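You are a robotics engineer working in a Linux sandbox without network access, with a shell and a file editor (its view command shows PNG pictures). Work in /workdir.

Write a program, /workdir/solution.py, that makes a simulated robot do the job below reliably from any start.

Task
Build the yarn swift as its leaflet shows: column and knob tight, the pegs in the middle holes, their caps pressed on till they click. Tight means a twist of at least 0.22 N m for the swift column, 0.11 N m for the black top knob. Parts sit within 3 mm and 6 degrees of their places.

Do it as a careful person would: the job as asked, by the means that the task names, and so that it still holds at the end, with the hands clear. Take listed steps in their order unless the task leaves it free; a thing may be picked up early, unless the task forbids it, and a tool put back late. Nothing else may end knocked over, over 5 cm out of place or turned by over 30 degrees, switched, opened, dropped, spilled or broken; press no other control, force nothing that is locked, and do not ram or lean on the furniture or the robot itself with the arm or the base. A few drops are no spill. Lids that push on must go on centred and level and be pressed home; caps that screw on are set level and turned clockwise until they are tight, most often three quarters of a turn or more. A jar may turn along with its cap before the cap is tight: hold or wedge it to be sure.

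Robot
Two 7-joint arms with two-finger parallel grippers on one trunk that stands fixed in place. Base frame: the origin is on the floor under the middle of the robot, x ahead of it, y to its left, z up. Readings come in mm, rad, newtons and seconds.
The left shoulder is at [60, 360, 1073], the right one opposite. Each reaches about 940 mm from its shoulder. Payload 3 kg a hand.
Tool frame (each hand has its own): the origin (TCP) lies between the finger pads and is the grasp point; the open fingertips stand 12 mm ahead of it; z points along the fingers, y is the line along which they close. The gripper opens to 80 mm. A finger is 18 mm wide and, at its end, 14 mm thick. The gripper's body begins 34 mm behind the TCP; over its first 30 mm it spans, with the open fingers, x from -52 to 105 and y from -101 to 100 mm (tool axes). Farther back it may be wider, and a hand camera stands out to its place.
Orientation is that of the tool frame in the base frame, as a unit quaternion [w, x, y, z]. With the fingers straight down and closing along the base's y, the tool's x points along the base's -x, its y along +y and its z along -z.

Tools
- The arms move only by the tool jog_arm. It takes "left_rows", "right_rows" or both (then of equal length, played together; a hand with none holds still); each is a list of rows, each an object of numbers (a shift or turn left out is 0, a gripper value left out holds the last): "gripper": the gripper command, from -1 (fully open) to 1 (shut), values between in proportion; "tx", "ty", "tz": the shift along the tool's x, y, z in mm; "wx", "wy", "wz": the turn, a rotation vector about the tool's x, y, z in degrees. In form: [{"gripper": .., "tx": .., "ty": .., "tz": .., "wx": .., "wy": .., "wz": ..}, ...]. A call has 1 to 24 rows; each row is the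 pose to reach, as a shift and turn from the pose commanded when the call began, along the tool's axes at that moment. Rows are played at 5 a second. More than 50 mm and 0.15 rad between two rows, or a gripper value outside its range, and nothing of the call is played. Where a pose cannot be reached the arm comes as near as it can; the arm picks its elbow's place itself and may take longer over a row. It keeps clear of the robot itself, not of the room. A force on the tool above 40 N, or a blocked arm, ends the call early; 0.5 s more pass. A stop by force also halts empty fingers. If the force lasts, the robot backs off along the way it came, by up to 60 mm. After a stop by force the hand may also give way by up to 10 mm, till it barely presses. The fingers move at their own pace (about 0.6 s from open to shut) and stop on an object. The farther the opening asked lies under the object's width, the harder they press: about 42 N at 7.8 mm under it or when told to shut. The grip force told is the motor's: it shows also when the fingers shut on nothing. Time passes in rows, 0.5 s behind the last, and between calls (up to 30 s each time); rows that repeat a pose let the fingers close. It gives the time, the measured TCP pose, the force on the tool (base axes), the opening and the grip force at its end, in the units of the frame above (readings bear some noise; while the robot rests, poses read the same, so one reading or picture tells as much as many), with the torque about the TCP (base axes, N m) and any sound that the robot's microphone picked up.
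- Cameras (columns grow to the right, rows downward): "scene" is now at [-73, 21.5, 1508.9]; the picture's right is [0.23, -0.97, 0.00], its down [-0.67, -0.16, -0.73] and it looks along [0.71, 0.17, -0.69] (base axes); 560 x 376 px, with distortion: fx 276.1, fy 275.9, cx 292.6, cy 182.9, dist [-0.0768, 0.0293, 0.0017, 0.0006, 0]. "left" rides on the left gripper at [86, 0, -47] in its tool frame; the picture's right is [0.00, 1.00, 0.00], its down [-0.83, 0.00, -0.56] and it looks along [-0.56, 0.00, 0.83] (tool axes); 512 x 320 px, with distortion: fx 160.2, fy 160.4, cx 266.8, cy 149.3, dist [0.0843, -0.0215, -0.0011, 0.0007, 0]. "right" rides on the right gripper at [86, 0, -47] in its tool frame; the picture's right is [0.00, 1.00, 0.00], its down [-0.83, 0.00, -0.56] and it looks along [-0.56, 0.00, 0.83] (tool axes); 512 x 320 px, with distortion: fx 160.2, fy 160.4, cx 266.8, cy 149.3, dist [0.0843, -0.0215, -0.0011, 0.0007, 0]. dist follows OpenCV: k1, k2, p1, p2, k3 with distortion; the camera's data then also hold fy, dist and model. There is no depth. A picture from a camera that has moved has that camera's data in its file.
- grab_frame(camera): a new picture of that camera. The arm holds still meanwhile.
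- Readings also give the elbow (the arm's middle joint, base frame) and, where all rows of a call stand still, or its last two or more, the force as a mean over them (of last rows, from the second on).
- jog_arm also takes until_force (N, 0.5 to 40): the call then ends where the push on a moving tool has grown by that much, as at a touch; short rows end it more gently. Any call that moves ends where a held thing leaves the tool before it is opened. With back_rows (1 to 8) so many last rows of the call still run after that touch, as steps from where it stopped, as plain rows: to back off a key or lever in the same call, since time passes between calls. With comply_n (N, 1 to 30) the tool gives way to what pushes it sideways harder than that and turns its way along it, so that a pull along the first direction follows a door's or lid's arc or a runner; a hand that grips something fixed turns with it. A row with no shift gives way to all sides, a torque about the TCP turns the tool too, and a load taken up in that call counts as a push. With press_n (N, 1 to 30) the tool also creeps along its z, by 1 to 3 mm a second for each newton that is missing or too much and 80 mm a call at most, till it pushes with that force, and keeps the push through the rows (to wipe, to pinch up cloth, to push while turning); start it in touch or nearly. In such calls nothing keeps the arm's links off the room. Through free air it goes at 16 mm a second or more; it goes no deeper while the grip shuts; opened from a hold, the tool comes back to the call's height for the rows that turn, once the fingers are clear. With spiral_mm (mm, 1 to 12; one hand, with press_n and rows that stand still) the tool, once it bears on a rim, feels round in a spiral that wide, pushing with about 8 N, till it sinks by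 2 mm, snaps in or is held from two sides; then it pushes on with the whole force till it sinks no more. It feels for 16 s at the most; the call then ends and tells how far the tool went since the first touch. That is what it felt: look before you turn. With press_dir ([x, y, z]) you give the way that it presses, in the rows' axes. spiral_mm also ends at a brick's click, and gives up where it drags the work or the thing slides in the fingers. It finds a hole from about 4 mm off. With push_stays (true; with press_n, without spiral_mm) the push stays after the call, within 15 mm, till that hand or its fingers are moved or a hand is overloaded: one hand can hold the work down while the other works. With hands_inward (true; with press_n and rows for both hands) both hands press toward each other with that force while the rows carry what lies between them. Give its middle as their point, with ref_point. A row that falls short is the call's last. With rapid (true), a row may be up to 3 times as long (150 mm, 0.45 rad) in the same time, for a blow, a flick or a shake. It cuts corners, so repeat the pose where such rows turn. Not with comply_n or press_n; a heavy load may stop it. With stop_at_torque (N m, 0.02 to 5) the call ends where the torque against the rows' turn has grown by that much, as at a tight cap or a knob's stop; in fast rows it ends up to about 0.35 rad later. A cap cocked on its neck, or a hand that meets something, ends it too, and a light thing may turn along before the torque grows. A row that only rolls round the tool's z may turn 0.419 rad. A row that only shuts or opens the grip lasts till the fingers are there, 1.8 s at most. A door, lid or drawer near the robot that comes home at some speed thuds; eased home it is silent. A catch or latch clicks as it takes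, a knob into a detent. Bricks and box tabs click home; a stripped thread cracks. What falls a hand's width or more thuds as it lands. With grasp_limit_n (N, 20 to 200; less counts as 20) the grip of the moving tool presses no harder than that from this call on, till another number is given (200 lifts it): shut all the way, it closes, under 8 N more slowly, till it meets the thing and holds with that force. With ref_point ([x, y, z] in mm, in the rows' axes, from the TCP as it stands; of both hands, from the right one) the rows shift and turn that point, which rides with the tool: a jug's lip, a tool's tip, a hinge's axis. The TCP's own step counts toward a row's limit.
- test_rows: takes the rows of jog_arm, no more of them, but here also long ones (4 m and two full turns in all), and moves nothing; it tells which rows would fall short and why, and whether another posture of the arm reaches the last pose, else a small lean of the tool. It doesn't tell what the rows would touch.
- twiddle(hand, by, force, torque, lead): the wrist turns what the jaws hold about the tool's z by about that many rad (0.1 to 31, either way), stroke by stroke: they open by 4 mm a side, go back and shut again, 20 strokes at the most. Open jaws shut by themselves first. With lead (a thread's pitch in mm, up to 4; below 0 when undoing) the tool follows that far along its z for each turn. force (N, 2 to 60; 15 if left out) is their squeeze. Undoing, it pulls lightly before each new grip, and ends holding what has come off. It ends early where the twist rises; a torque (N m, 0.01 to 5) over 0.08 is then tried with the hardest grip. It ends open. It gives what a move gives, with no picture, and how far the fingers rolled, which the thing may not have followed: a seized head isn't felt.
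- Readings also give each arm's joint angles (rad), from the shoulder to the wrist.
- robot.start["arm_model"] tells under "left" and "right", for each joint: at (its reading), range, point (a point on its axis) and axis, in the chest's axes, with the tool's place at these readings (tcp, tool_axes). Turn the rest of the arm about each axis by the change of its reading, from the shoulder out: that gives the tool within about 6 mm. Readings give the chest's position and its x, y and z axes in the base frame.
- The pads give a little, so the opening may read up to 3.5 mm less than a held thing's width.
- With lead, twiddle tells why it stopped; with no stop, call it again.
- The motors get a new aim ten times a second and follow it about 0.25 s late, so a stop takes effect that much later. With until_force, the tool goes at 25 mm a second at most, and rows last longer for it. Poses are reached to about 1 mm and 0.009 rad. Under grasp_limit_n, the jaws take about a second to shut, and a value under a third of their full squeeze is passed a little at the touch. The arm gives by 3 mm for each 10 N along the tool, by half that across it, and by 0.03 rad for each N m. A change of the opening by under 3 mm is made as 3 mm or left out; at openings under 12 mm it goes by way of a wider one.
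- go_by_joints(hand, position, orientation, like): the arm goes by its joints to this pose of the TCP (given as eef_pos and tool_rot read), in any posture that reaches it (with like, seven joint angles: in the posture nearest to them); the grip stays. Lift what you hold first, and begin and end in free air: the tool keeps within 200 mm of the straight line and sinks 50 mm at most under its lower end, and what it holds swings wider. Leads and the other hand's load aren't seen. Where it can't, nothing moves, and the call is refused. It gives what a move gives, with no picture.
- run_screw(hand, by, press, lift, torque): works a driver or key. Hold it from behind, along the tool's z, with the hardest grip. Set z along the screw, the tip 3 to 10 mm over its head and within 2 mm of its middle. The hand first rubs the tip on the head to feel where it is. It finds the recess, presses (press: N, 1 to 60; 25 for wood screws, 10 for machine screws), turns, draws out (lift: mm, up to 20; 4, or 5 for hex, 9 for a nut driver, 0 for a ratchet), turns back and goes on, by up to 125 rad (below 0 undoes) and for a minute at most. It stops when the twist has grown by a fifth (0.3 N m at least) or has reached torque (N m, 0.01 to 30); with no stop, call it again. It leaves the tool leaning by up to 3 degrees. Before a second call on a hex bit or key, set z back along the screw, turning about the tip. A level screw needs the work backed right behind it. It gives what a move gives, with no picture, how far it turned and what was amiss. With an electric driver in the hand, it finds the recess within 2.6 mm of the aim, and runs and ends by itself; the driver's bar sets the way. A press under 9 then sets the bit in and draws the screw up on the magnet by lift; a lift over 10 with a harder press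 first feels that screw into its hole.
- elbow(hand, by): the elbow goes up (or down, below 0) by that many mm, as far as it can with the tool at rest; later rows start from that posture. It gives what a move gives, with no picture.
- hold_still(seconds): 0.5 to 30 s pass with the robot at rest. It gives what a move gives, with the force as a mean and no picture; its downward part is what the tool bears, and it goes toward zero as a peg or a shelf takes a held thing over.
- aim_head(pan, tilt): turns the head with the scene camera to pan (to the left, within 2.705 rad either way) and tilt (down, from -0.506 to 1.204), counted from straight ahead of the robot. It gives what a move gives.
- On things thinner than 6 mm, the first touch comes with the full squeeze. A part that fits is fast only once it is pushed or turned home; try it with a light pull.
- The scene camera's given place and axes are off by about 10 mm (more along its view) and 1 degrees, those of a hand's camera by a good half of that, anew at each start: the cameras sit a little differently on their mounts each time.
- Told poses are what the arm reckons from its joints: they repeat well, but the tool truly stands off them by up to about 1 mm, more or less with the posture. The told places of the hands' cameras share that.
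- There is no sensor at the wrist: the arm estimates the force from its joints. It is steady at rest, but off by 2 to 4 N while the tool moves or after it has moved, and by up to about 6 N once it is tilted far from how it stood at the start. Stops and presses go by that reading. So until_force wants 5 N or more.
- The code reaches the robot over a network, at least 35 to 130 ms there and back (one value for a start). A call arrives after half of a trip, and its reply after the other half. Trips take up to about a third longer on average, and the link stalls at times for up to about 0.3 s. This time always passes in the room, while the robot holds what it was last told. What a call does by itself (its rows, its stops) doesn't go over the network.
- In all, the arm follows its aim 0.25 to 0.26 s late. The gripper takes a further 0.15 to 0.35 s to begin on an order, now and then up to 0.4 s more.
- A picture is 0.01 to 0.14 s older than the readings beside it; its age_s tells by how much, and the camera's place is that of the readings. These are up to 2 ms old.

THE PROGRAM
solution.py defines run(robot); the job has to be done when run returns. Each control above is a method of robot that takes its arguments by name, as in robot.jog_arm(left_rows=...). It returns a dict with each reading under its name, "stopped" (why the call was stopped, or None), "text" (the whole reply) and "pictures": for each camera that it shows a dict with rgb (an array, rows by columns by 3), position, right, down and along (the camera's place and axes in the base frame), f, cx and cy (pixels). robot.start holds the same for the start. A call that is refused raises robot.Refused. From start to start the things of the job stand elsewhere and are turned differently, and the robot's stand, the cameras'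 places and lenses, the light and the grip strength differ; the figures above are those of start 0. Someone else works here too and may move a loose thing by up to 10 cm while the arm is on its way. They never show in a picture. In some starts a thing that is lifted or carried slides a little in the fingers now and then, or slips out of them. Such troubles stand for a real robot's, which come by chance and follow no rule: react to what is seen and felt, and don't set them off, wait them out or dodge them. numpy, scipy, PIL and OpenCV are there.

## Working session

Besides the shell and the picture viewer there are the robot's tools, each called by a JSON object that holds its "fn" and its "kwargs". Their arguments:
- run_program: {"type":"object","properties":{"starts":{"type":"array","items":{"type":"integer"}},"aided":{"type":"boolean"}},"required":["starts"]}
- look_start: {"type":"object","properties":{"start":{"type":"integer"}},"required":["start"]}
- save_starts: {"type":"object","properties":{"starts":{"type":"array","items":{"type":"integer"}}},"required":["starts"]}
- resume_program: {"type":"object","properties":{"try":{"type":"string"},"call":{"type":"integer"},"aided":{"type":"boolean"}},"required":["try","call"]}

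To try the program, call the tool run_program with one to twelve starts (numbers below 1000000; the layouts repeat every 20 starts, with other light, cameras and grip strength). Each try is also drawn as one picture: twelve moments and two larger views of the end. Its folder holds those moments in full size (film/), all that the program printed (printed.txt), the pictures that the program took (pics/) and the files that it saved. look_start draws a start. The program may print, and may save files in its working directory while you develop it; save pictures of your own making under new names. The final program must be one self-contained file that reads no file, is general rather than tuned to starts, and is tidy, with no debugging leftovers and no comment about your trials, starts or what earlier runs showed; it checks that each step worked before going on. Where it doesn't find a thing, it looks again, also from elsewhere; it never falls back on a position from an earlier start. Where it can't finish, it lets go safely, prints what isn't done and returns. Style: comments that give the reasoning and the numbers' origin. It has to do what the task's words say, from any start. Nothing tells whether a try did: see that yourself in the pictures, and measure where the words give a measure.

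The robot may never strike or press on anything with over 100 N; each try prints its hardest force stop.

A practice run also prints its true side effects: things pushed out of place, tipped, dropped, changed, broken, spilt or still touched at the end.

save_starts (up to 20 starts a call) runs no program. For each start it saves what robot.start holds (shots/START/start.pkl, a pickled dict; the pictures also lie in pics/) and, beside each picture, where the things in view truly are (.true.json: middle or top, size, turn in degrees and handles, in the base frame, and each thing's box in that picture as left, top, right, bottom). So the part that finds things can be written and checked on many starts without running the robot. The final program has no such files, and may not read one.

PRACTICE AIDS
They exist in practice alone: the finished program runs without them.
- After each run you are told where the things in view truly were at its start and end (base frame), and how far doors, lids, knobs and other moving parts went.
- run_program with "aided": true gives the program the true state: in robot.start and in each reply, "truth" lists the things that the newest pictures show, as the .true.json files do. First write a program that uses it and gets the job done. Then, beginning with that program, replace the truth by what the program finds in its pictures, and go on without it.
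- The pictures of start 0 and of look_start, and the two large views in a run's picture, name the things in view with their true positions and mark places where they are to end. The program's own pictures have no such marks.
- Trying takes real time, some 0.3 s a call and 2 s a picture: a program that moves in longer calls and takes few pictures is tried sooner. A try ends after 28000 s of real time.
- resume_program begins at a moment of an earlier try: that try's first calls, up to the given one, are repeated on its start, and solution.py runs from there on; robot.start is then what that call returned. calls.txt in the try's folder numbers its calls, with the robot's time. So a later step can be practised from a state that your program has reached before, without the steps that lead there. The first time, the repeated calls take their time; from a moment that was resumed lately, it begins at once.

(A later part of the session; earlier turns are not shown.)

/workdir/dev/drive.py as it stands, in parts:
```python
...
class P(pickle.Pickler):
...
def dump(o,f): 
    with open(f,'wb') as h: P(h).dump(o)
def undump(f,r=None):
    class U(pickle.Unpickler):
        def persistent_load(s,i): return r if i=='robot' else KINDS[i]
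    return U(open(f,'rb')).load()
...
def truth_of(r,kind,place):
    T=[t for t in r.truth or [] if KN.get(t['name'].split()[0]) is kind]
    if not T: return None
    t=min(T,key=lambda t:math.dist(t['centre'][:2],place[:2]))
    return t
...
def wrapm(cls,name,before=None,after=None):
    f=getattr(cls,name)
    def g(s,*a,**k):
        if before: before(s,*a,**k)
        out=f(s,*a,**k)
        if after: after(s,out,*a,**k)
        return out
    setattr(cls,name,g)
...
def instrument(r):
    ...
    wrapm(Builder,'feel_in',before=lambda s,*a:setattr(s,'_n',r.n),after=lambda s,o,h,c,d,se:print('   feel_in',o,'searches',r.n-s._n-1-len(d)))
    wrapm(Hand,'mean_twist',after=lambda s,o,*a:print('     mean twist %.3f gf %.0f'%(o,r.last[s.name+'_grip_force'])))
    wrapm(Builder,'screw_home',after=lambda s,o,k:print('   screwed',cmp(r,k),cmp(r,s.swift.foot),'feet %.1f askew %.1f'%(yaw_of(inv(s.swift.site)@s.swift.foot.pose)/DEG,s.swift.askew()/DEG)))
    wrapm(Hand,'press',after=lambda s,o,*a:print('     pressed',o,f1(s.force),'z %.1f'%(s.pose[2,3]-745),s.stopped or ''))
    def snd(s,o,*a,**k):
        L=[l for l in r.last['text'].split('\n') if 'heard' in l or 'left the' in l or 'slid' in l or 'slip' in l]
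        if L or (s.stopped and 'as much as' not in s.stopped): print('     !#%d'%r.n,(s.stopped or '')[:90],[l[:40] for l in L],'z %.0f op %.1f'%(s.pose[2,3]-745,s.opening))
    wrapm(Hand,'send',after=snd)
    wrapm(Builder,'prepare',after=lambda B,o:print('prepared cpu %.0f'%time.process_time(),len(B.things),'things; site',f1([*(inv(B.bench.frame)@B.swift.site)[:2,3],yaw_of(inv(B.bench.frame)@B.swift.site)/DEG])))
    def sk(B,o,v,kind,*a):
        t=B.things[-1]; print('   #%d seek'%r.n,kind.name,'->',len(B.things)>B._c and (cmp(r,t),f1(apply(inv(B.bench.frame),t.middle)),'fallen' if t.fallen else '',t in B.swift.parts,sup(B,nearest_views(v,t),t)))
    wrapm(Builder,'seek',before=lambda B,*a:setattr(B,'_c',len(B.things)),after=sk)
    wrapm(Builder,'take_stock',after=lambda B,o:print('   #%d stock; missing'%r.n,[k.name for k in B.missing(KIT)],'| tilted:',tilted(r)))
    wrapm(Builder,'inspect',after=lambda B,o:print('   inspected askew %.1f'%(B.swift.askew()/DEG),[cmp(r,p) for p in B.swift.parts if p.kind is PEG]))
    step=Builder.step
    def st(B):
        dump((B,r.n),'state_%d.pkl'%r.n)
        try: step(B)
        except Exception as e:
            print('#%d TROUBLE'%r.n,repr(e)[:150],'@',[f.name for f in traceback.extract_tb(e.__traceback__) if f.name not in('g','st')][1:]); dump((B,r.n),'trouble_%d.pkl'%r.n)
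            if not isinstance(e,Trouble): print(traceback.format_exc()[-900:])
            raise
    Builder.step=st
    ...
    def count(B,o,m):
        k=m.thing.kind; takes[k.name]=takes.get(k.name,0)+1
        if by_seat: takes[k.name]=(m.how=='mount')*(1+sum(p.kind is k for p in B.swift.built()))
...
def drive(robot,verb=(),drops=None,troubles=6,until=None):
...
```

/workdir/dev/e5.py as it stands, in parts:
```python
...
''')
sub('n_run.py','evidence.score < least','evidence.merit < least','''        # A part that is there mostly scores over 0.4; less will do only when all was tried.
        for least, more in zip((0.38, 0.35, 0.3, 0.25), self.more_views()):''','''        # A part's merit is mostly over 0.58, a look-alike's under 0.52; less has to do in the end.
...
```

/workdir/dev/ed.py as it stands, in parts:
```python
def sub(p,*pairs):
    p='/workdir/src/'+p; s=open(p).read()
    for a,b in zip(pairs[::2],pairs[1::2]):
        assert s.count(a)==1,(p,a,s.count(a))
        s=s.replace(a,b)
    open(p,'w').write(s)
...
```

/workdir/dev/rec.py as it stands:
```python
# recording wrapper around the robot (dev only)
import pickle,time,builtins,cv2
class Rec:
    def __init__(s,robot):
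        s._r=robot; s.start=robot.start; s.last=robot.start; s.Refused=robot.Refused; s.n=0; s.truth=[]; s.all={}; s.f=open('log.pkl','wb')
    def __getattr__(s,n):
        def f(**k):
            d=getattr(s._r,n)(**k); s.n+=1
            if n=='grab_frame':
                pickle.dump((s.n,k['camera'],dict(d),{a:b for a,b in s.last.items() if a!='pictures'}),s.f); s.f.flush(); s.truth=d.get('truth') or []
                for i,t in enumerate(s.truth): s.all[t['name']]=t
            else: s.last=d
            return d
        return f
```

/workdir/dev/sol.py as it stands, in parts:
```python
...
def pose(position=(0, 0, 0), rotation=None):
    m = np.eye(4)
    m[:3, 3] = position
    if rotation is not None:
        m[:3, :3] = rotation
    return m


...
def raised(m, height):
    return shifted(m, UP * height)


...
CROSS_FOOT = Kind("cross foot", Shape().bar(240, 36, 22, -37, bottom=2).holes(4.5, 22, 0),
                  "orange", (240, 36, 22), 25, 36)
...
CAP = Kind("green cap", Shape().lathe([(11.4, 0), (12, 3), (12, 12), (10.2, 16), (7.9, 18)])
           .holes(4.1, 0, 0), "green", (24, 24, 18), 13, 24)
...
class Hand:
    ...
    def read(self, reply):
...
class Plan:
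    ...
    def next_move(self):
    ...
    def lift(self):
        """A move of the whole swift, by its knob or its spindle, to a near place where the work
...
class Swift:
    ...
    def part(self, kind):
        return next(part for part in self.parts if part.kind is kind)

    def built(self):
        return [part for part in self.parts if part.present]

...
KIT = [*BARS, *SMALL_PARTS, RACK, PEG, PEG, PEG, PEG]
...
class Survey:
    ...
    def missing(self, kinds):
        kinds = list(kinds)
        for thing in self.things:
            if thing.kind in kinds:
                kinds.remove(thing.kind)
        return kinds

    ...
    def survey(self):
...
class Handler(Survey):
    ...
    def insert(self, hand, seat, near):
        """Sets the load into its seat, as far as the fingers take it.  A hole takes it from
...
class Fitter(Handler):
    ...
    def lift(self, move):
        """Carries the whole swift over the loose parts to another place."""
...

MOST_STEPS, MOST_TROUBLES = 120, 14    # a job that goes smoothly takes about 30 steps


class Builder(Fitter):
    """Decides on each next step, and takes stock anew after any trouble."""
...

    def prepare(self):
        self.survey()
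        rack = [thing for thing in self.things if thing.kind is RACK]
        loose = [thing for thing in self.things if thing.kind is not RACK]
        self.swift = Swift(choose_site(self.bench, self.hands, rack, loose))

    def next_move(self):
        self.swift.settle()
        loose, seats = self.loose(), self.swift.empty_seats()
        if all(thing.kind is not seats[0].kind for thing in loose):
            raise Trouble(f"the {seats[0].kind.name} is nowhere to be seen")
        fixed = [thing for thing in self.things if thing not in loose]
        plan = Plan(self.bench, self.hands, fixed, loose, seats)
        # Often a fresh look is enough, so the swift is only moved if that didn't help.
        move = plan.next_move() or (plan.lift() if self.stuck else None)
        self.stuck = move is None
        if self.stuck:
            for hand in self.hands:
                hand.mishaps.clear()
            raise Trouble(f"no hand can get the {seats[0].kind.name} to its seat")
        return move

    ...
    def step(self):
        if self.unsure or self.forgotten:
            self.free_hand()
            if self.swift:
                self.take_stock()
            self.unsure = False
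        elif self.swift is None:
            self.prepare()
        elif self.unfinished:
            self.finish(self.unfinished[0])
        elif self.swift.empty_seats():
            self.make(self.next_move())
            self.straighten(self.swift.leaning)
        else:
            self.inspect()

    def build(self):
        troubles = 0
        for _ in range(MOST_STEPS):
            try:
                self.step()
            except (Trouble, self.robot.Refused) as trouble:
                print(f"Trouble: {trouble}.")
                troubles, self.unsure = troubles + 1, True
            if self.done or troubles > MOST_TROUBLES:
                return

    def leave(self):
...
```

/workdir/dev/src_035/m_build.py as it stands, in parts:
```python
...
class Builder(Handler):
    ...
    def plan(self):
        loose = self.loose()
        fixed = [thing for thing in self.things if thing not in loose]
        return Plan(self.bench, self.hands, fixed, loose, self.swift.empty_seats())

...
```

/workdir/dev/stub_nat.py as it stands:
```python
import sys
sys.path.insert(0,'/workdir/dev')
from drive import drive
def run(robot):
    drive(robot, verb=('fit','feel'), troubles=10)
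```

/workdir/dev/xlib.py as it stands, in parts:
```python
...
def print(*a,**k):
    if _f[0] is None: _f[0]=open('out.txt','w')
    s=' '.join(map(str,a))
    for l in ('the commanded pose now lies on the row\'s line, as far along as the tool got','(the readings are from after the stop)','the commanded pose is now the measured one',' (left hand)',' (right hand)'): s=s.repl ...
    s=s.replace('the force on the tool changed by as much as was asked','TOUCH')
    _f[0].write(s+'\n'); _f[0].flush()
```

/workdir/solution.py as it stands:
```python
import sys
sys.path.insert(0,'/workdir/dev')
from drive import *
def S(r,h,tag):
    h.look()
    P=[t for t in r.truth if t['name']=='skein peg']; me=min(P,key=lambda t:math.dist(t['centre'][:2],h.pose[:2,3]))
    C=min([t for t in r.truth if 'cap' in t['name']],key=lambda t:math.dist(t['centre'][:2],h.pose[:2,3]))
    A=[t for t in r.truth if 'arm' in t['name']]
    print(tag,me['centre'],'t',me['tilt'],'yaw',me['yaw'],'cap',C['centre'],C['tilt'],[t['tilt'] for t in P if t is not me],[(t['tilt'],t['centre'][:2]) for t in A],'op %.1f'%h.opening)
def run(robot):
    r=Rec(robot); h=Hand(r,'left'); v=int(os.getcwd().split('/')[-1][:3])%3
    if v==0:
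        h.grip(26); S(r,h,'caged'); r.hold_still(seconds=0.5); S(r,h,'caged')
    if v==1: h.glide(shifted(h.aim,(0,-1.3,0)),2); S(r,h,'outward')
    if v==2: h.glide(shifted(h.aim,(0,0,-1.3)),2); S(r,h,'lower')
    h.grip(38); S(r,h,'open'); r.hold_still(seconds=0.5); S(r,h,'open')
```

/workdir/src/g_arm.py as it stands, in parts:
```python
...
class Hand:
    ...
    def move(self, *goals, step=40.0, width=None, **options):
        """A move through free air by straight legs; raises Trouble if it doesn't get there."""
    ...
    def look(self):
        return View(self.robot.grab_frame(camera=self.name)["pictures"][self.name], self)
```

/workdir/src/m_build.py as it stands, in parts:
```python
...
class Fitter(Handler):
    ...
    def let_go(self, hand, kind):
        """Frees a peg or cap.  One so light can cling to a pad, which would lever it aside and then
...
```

```bash
cd /workdir; cat src/c_view.py | sed -n 1,134p; grep -n "def tint" -A22 src/*.py; sed -n 1,60p src/e_table.py
```

```text
# ---------------------------------------------------------------------------- pictures

# Nominal seat of a hand's camera in the tool frame (columns: right, down, along).
_S, _C = math.sin(34.2 * DEG), math.cos(34.2 * DEG)
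NOMINAL_MOUNT = pose((85.9, 0, -47.5), np.array([[0, 1, 0], [-_C, 0, -_S], [-_S, 0, _C]]).T)

# Colours against the bench's grey top, as measured on the parts under many lights: the hue (the
# direction of log(G/B), log(R/G) in degrees) with how far a pixel strays from it, and then
# ranges of saturation and log brightness, which differ between lit and shaded faces.
COLOURS = {"white": (35, 0.03, ((-0.04, 0.06), (0.32, 1.0))),
           "black": (35, 0.04, ((-0.1, 0.08), (-3.0, -0.9))),
           "pale": (34, 0.025, ((0.17, 0.45), (0.15, 1.0)), ((0.36, 0.6), (-1.3, 0.2))),
           "orange": (45, 0.04, ((0.55, 0.85), (-1.3, 0.2))),
           "brown": (57, 0.035, ((0.33, 0.62), (-2.2, -0.3))),
           "brass": (20, 0.06, ((0.6, 1.2), (-1.0, 0.4)), ((0.45, 0.8), (0.0, 0.6))),
           "green": (-34, 0.07, ((0.42, 0.8), (-1.5, 0.3)))}


def segments_hit_box(start, ends, low, high, is_round=False):
    """Which segments from one start to many ends pass through an axis-aligned box, or through
    the upright cylinder inside it."""
    step = ends - start + 1e-9
    a, b = (low - start) / step, (high - start) / step
    near, far = np.minimum(a, b).T, np.maximum(a, b).T
    enter = np.maximum(np.maximum(near[0], near[1]), np.maximum(near[2], 0))
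    leave = np.minimum(np.minimum(far[0], far[1]), np.minimum(far[2], 1))
    hit = enter < leave
    if is_round:
        start, step = (start - np.add(low, high) / 2)[:2], step[..., :2]
        nearest = np.clip(-(step @ start) / (step ** 2).sum(-1), enter, leave)
        hit &= np.linalg.norm(start + nearest[..., None] * step, axis=-1) < (high[0] - low[0]) / 2
    return hit


class View:
    """One picture and where it was taken from.  A hand's camera is placed by the tool's pose
    and the hand's calibrated mount, so a better mount corrects older pictures too."""

    def __init__(self, picture, hand=None):
        self.rgb = picture["rgb"].astype(np.float32)
        self.lens = (picture["f"], picture.get("fy", picture["f"]), picture["cx"], picture["cy"])
        self.dist = tuple(picture.get("dist", (0, 0, 0, 0, 0)))
        self.hand, self.tones, self.colours, self.load = hand, None, {}, []
        if hand is None:
            axes = np.array([picture[k] for k in ("right", "down", "along")]).T
            self.camera, self.own = pose(picture["position"], axes), np.zeros(self.rgb.shape[:2])
        else:
            self.tool, self.opening = hand.pose.copy(), hand.opening
            if hand.load:
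                self.load = [Thing(hand.load.kind, self.tool @ hand.load.pose)]
            self.remount()

    def remount(self):
        """Places the camera and masks the gripper's own fingers and palm."""
        self.camera, self.own = self.tool @ self.hand.mount, np.zeros(self.rgb.shape[:2], np.uint8)
        half = self.opening / 2
        pieces = [((-22, 22), (y, y + 25), (-70, -33)) for y in range(0, 100, 25)]
        pieces += [((-10, 10), (half - 0.5, half + 16), (-8, 13)),
                   ((-11, 11), (half + 1, half + 24), (-22, -6)),
                   ((-12, 12), (half, half + 28), (-40, -20))]
        for piece, side in itertools.product(pieces, (1, -1)):
            corners = np.array(list(itertools.product(*piece))) * (1, side, 1)
            uv = self.project(apply(self.tool, corners))[0].round().astype(np.int32)
            cv2.fillConvexPoly(self.own, cv2.convexHull(uv), 1)

    def project(self, points):
        """Pixels of points in the room, and which of them the picture shows."""
        (fx, fy, cx, cy), (k1, k2, p1, p2, k3) = self.lens, self.dist
        q = (points - self.camera[:3, 3]) @ self.camera[:3, :3]
        depth = np.maximum(q[..., 2], 5.0)
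        x, y = q[..., 0] / depth, q[..., 1] / depth
        # The lens model folds back beyond about 60 degrees off the axis.
        r2 = np.minimum(x * x + y * y, 2.9)
        bend = 1 + r2 * (k1 + r2 * (k2 + r2 * k3))
        u = (x * bend + 2 * p1 * x * y + p2 * (r2 + 2 * x * x)) * fx + cx
        v = (y * bend + p1 * (r2 + 2 * y * y) + 2 * p2 * x * y) * fy + cy
        rows, columns = self.own.shape
        shown = (q[..., 2] > 10) & (r2 < 2.9) & (u > 2) & (u < columns - 3)
        shown &= (v > 2) & (v < rows - 3)
        shown &= self.own[(v * shown).astype(int), (u * shown).astype(int)] == 0
        return np.stack([u, v], -1), shown

    def sample(self, uv, image=None):
        uv = np.clip(uv, -9, 2000).astype(np.float32)
        return cv2.remap(self.rgb if image is None else image, uv[..., 0], uv[..., 1],
                         cv2.INTER_LINEAR, borderMode=cv2.BORDER_REPLICATE)

    def balance(self, bench):
        """Takes the bench's grey top as the reference for exposure and colour cast.  The light
        changes across the bench, so the reference starts as the less reddish half of what shows
        within the top's outline and then follows what is like it from place to place."""
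        light = np.log(self.rgb + 8)
        tones = np.stack([light[..., 0] - light[..., 1], light[..., 1] - light[..., 2],
                          light.mean(-1)], -1)
        points = plane_grid(bench.frame, (10, 490), (10, 660), 18).reshape(-1, 3)
        uv, shown = self.project(points)
        shown &= ~hidden_by(bench.leaflet, self.camera[:3, 3], points, 8.0)
        nodes = np.mgrid[8:tones.shape[1]:16, 8:tones.shape[0]:16].T
        uv = uv[shown] if shown.sum() > 15 else nodes.reshape(-1, 2)
        top = self.sample(uv[None], tones)[0]
        grey = np.median(top[top[:, 0] <= np.percentile(top[:, 0], 45)], 0)
        for places in (uv, uv, uv, nodes.reshape(-1, 2)):
            trust = np.exp(-0.5 * (((top - grey) / (0.04, 0.05, 0.3)) ** 2).sum(-1)) + 1e-5
            weight = trust / (1 + cdist(places, uv, "sqeuclidean") / 30 ** 2) ** 3
            grey = weight @ top / weight.sum(1, keepdims=True)
        grey = grey.reshape(*nodes.shape[:2], 3).astype(np.float32)
        self.tones, self.colours = tones - cv2.resize(grey, tones.shape[1::-1]), {}
        return self

    def likeness(self, colour):
        """How well each pixel fits a colour, from 0 to 1."""
        if colour not in self.colours:
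            hue, stray, *faces = COLOURS[colour]
            red, green, light = cv2.split(self.tones)
            c, s = math.cos(hue * DEG), math.sin(hue * DEG)
            saturation, aside = c * green + s * red, c * red - s * green
            off = np.min([np.hypot((saturation - saturation.clip(*strong)) / 0.04,
                                   (light - light.clip(*bright)) / 0.08)
                          for strong, bright in faces], 0)
            self.colours[colour] = np.clip((4 - np.hypot(off, aside / stray)) / 3, 0, 1)
        return self.colours[colour]

    def rectify(self, points, image=None):
        """The picture resampled at a grid of points, and where that is valid."""
        uv, shown = self.project(points)
        return self.sample(uv, image), shown


def plane_grid(frame, x_range, y_range, step, height=0.0):
    """Points on a level plane of a frame; rows follow its x and columns its y."""
    x, y = np.meshgrid(np.arange(*x_range, step), np.arange(*y_range, step), indexing="ij")
    return apply(frame, np.stack([x, y, np.full_like(x, height, float)], -1))
src/d_fit.py:114:def tint(views, thing, scene):
src/d_fit.py-115-    """How much of a thing's colour shows just inside its outline; a coarser test."""
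src/d_fit.py-116-    inside = [outline.profiles(np.array([-3.0]), outline.view.likeness(outline.colour))[:, 0]
src/d_fit.py-117-              for outline in (Outline(view, thing, scene) for view in views) if len(outline.uv)]
src/d_fit.py-118-    return np.concatenate([[0], *inside]).mean()
src/d_fit.py-119-
src/d_fit.py-120-
src/d_fit.py-121-def best_fit(views, groups, scene, play, schedules, starts=({},)):
src/d_fit.py-122-    """Tries several series of reaches, from several starting poses, and keeps the fit that the
src/d_fit.py-123-    pictures bear out best.  The first try is the likeliest and wins a near tie."""
src/d_fit.py-124-    known = {thing: thing.pose for thing in itertools.chain(*groups)}
src/d_fit.py-125-    best, best_merit = None, -1.0
src/d_fit.py-126-    for start, reaches in itertools.product(starts, schedules):
src/d_fit.py-127-        put(known | start)
src/d_fit.py-128-        adjust(views, groups, scene, play, reaches=reaches)
src/d_fit.py-129-        merit = sum(Evidence(views, thing, scene).merit for thing in known if thing.present)
src/d_fit.py-130-        if merit > best_merit:
src/d_fit.py-131-            best, best_merit = {thing: thing.pose for thing in known}, merit + 0.04 * (best is None)
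src/d_fit.py-132-    put(best)
src/d_fit.py-133-
src/d_fit.py-134-
src/d_fit.py-135-def put(poses):
src/d_fit.py-136-    for thing, m in poses.items():


# ---------------------------------------------------------------------------- finding the bench

def likeliest_bench(views):
    """A score and the bench's pose.  The pictures are flattened onto the top's plane, where its
    front and side edges and the leaflet's foot form a known figure round a plain grey field
    with some reddish wood in it.  The bench scores over 3, other things less."""
    step, half = 5.0, 900.0
    centre = np.array([700.0, 100.0])
    grid = plane_grid(flat(*centre), (-half, half), (-half, half), step)
    size = grid.shape[0]
    fields, cover = np.zeros((size, size, 6), np.float32), np.zeros((size, size), np.float32)
    for view in views:
        image, valid = view.rectify(grid, cv2.GaussianBlur(np.log(view.rgb + 12), (0, 0), 0.7))
        valid = cv2.erode(valid.astype(np.uint8), np.ones((3, 3))).astype(np.float32)
        gx, gy = (cv2.Sobel(image, cv2.CV_32F, *d).mean(-1) / 8 for d in ((0, 1), (1, 0)))
        # Faint and strong edges count nearly alike: the light varies a great deal.
        power = gx * gx + gy * gy + 0.025 ** 2
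        grey = np.exp(-(np.ptp(image, axis=-1) / 0.35) ** 2) * 0.025 ** 2 / power
        red = image[..., 0] - image[..., 1]
        wood = np.clip((red - np.median(red[valid > 0]) - 0.15) / 0.1, 0, 1)
        layers = [(gx * gx - gy * gy) / power, 2 * gx * gy / power,
                  gx / np.sqrt(power + 0.06 ** 2), gy / np.sqrt(power + 0.06 ** 2), grey, wood]
        fields += np.stack(layers, -1) * valid[..., None]
        cover += valid
    fields /= np.maximum(cover, 1.5)[..., None]

    def mean_over(image, x_range, y_range):
        """For each place of the bench's corner, the mean over a box of the bench's frame."""
        (x0, x1), (y0, y1) = ([int(round(v / step)) for v in r] for r in (x_range, y_range))
        mean = cv2.blur(image, (y1 - y0 + 1, x1 - x0 + 1), anchor=(0, 0),
                        borderType=cv2.BORDER_CONSTANT)
        return np.roll(mean, (-x0, -y0), (0, 1))

    found = []
    for yaw in np.arange(-70, 70.1, 1.5) * DEG:
        c, s = math.cos(yaw), math.sin(yaw)
        middle = size / 2
        warp = np.array([[c, s, middle * (1 - c - s)], [-s, c, middle * (1 - c + s)]])
        f = [cv2.warpAffine(fields[..., k], warp, (size, size), flags=cv2.WARP_INVERSE_MAP
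                            | cv2.INTER_LINEAR) for k in range(6)]
        across = f[0] * math.cos(2 * yaw) + f[1] * math.sin(2 * yaw)
        front, side = (cv2.blur(m, (3, 3)) for m in (across, -across))
        foot = cv2.blur(f[2] * c + f[3] * s, (3, 3))
        score = (mean_over(front, (0, 0), (0, TABLE_WIDTH))
                 + 2 * mean_over(foot, (LEAFLET_X, LEAFLET_X), LEAFLET_Y)
                 + mean_over(side, (0, 450), (0, 0))
                 + mean_over(side, (0, 450), (TABLE_WIDTH, TABLE_WIDTH))
                 + mean_over(f[4], (10, LEAFLET_X - 10), (10, TABLE_WIDTH - 10)))
        # The feet and the rack cover about a tenth of the top's right and middle.
        for y_range in ((60, 250), (250, 480)):
            score += 7 * np.minimum(mean_over(f[5], (60, 300), y_range), 0.07)
        score = score[:-int(TABLE_DEPTH / step), :-int(TABLE_WIDTH / step)]
        i, j = np.unravel_index(score.argmax(), score.shape)
        corner = centre + rot(UP * yaw)[:2, :2] @ (np.array([i, j]) * step - half)
        found.append((float(score[i, j]), flat(*corner, yaw)))
    return max(found, key=lambda item: item[0])
```

```bash
cd /workdir; ls -d runs/*_start{111,131,151,171,191,211} 2>/dev/null; cat > dev/stub_x.py <<'EOF'
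import sys,glob
sys.path.insert(0,'/workdir/dev')
from drive import *
def S(r,h,tag):
    h.look()
    P=[t for t in r.truth if t['name']=='skein peg']; me=min(P,key=lambda t:math.dist(t['centre'][:2],h.pose[:2,3]))
    C=min([t for t in r.truth if 'cap' in t['name']],key=lambda t:math.dist(t['centre'][:2],h.pose[:2,3]))
    A=[t for t in r.truth if 'arm' in t['name']]
    print(tag,me['centre'],'t',me['tilt'],'cap',C['centre'],C['tilt'],[t['tilt'] for t in P if t is not me],[(t['tilt'],t['centre'][:2]) for t in A],'op %.1f'%h.opening,'z %.1f'%h.pose[2,3])
def run(robot):
    r=Rec(robot); B=Builder(r); h=B.hands[0]
    f=sorted(glob.glob('/workdir/runs/*_start1[13579]1/state_*.pkl'),key=os.path.getmtime)[-1]; print(f)
    B.bench=undump(f)[0].bench
    t0=sol.tint
    def t(v,p,s):
        o=t0(v,p,s); print('  tint %.2f'%o); return o
    sol.tint=t
    S(r,h,'before')
    B.let_go(h,CAP); S(r,h,'after')
    h.move(raised(h.aim,40),step=15); S(r,h,'up')
EOF
cp dev/stub_x.py solution.py
```

```text
runs/023_start111
runs/025_start131
runs/036_start171
runs/037_start111
runs/038_start171
runs/039_start191
runs/053_start211
```

{"fn": "resume_program", "kwargs": {"try": "runs/059_start1011", "call": 882, "aided": true}}

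```text
start 1011: the program ran to its end; ended at 1307 s after 16 calls; force stops 0; side effects: none; picture: runs/066_start1011/film.png
truly, at the start (base frame, mm): studded swift foot middle [646.0, 179.0, 762.0], turned -122.0 degrees; cross foot middle [611.0, -28.0, 756.0], turned -47.0 degrees; white bearing ring middle [786.0, 57.0, 748.0], turned -150.0 degrees; brass washer middle [765.0, -2.0, 747.0], turned -57.0 degrees; pale swift arm middle [846.0, 211.0, 755.0], turned -48.0 degrees; dark swift arm middle [911.0, 268.0, 755.0], turned -53.0 degrees; skein peg middle [503.0, -1.0, 791.0], turned -137.0 degrees; skein peg middle [532.0, -31.0, 791.0], turned -137.0 degrees; skein peg middle [561.0, -62.0, 791.0], turned -137.0 degrees; skein peg middle [589.0, -93.0, 791.0], turned -137.0 degrees; swift column middle [725.0, -275.0, 785.0], turned 138.0 degrees; black top knob middle [667.0, -232.0, 757.0], turned -127.0 degrees; green peg cap middle [443.0, -48.0, 754.0], turned 149.0 degrees; green peg cap middle [483.0, -108.0, 754.0], turned -108.0 degrees; green peg cap middle [693.0, 64.0, 754.0], turned -157.0 degrees; green peg cap middle [567.0, -170.0, 754.0], turned -128.0 degrees
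truly, at the end (base frame, mm): studded swift foot middle [664.0, 98.0, 762.0], turned 1.0 degrees; cross foot middle [664.0, 99.0, 756.0], turned -89.0 degrees; brass washer middle [664.0, 99.0, 835.0], turned 49.0 degrees; pale swift arm middle [665.0, 99.0, 823.0], turned -1.0 degrees; dark swift arm middle [664.0, 99.0, 823.0], turned -91.0 degrees; skein peg middle [662.0, -16.0, 861.0], turned 103.0 degrees; skein peg middle [549.0, 100.0, 861.0], turned -76.0 degrees; skein peg middle [667.0, 214.0, 861.0], turned 165.0 degrees; skein peg middle [780.0, 97.0, 861.0], turned -46.0 degrees; swift column middle [664.0, 98.0, 807.0], turned -170.0 degrees; black top knob middle [664.0, 98.0, 851.0], turned 105.0 degrees; green peg cap middle [549.0, 100.0, 902.0], turned -119.0 degrees; green peg cap middle [667.0, 214.0, 902.0], turned -104.0 degrees; green peg cap middle [662.0, -16.0, 902.0], turned -129.0 degrees; green peg cap middle [780.0, 97.0, 902.0], turned -37.0 degrees; peg block middle [546.0, -47.0, 754.0], turned -137.0 degrees
```

```bash
cd /workdir; cat runs/066_start1011/printed.txt runs/066_start1011/out.txt 2>/dev/null| cut -c1-260
```

```text
/workdir/runs/039_start191/state_371.pkl
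before [662.0, -15.0, 862.0] t 0 cap [662.0, -16.0, 903.0] 0 [0, 0, 0] [(0, [665.0, 99.0]), (0, [664.0, 99.0])] op 22.5 z 909.5
  tint 0.34
  tint 0.47
  tint 0.37
  tint 0.35
  tint 0.45
  tint 0.36
  tint 0.36
  tint 0.46
  tint 0.37
after [662.0, -16.0, 861.0] t 0 cap [662.0, -16.0, 902.0] 0 [0, 0, 0] [(0, [665.0, 99.0]), (0, [664.0, 99.0])] op 39.6 z 901.5
up [662.0, -16.0, 861.0] t 0 cap [662.0, -16.0, 902.0] 0 [0, 0, 0] [(0, [665.0, 99.0]), (0, [664.0, 99.0])] op 39.6 z 942.6
```

```bash
cd /workdir; for s in 1009 1011; do cut -c1-130 runs/059_start$s/printed.txt; tail -1 runs/059_start$s/calls.txt; done; for s in 1000 1001 1002 1003 1004 1005 1006 1007 1010; do echo $s $(grep -c Trouble runs/059_start$s/printed.txt) $(tail -1 runs/059_start$s/calls.txt); grep Trouble runs/059_start$s/printed.txt; done
```

```text
Trouble: the cross foot doesn't go flush.
The column takes a twist of 0.39 N m.
Trouble: the fingers closed to 0 mm on the black knob.
Trouble: no hand can get the black knob to its seat.
The black knob takes a twist of 0.32 N m.
Trouble: the green cap doesn't show where it should be.
Trouble: the right hand was stopped: stopped in row 11 (right hand): the held thing left the tool; the commanded pose is now the m
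Trouble: the right hand was stopped: stopped in row 3 (right hand): the held thing left the tool; the commanded pose is now the me
Trouble: row 2 steps farther than a row can; nothing moved.
Trouble: no hand can get the peg to its seat.
Trouble: the left hand was stopped: stopped in row 2 (left hand): the held thing left the tool; the commanded pose is now the meas
Trouble: the peg is nowhere to be seen.
Trouble: the peg is nowhere to be seen.
Trouble: the peg is nowhere to be seen.
Trouble: the peg is nowhere to be seen.
Not done: the peg isn't on; the green cap isn't on.
3787 7006.1 s jog_arm
The column takes a twist of 0.35 N m.
Trouble: the black knob didn't go onto its seat.
The black knob takes a twist of 0.31 N m.
Trouble: the green cap doesn't show where it should be.
Trouble: no hand can get the peg to its seat.
Trouble: no hand can get the peg to its seat.
Trouble: no hand can get the peg to its seat.
Trouble: no hand can get the peg to its seat.
Trouble: no hand can get the peg to its seat.
Trouble: no hand can get the peg to its seat.
Trouble: no hand can get the peg to its seat.
Trouble: no hand can get the peg to its seat.
Trouble: no hand can get the peg to its seat.
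Trouble: no hand can get the peg to its seat.
Trouble: no hand can get the peg to its seat.
Trouble: no hand can get the peg to its seat.
Trouble: no hand can get the peg to its seat.
Not done: the peg isn't on; the green cap isn't on.
1796 3256.7 s jog_arm
1000 0 793 1176.0 s jog_arm
1001 0 797 1230.0 s jog_arm
1002 0 820 1212.8 s jog_arm
1003 1 828 1220.5 s jog_arm
Trouble: the dark arm doesn't show where it should be.
1004 1 778 1155.8 s jog_arm
Trouble: the cross foot doesn't show where it should be.
1005 0 748 1134.1 s jog_arm
1006 0 769 1133.0 s jog_arm
1007 0 734 1059.1 s jog_arm
1010 1 777 1125.2 s jog_arm
Trouble: the brass washer doesn't show where it should be.
```

```bash
cd /workdir; cat > /tmp/e.py <<'EOF'
import sys; sys.path.insert(0,'/workdir/dev')
from ed import *
sub('n_run.py',
'''MOST_STEPS, MOST_TROUBLES = 120, 14    # a job that goes smoothly takes about 30 steps
''','''MOST_STEPS = 100                       # a job that goes smoothly takes about 30
MOST_TROUBLES, MOST_REPEATS = 14, 4    # in all, and of one trouble with no part added meanwhile
''',
'''    def prepare(self):
        self.survey()
        rack =''','''    def lay_out(self):
        """Chooses where to build.  A foot that was laid elsewhere counts as loose again."""
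        rack =''',
'''        move = plan.next_move() or (plan.lift() if self.stuck else None)
        self.stuck = move is None
''','''        move = plan.next_move() or (plan.lift() if self.stuck else None)
        if move is None and self.stuck and not self.swift.part(CROSS_FOOT).present:
            self.lay_out()
            self.stuck = False
            return self.next_move()
        self.stuck = move is None
''',
'''            self.prepare()
''','''            self.survey()
            self.lay_out()
''',
'''        troubles = 0
        for _ in range(MOST_STEPS):
''','''        troubles = []
        for _ in range(MOST_STEPS):
''',
'''                troubles, self.unsure = troubles + 1, True
            if self.done or troubles > MOST_TROUBLES:
                return
''','''                troubles.append((str(trouble), self.swift and len(self.swift.built())))
                self.unsure = True
                if len(troubles) > MOST_TROUBLES or troubles.count(troubles[-1]) > MOST_REPEATS:
                    return
            if self.done:
                return
''')
EOF
python3 /tmp/e.py; 
python3 - <<'EOF'
s=open('/workdir/dev/drive.py').read()
s=s.replace("wrapm(Builder,'prepare',","wrapm(Builder,'lay_out',")
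s=s.replace("    step=Builder.step\n    def st(B):\n        dump(","""    lg=Builder.let_go
    def lg2(B,h,k):
        t0,T=sol.tint,[]
        def t(v,p,s):
            o=t0(v,p,s); T.append(o); return o
        sol.tint=t
        try: lg(B,h,k)
        finally: sol.tint=t0
        if k is CAP: print('     let_go tints',' '.join('%.2f'%x for x in T),'capT',truth_of(r,CAP,h.pose[:3,3]) and truth_of(r,CAP,h.pose[:3,3])['tilt'])
    Builder.let_go=lg2
    step=Builder.step
    def st(B):
        dump(""",1)
open('/workdir/dev/drive.py','w').write(s)
EOF
bash dev/build.sh; python3 dev/lint.py; awk 'length>100' dev/sol.py; python3 -c "
import sys; sys.path.insert(0,'/workdir/dev'); import drive"; cat dev/sum.sh; cp dev/stub_nat.py solution.py
```

```text
undefined ['self']
unused []
unused methods []
unknown attrs set()
for d in /workdir/runs/$1_start*; do echo "== ${d##*/}"; grep -E "TROUBLE|END|Error|DROP|Not done|is built|seek|${2:-xxxx}" $d/out.txt | cut -c1-${3:-170} | uniq | head -${4:-14}; done
```

```bash
cd /workdir; cat > /tmp/e.py <<'EOF'
import sys; sys.path.insert(0,'/workdir/dev')
from ed import *
sub('n_run.py',
'''        # Often a fresh look is enough, so the swift is only moved if that didn't help.
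        move = plan.next_move() or (plan.lift() if self.stuck else None)
        if move is None and self.stuck and not self.swift.part(CROSS_FOOT).present:
''','''        # Often a fresh look is enough, so the swift is only moved or begun anew if that failed.
        move = plan.next_move() or (plan.lift() if self.stuck else None)
        if move is None and self.stuck and len(self.swift.built()) < 2 and not self.missing(KIT):
''')
EOF
python3 /tmp/e.py; bash dev/build.sh; awk 'length>100' dev/sol.py
```

```text
(no output)
```

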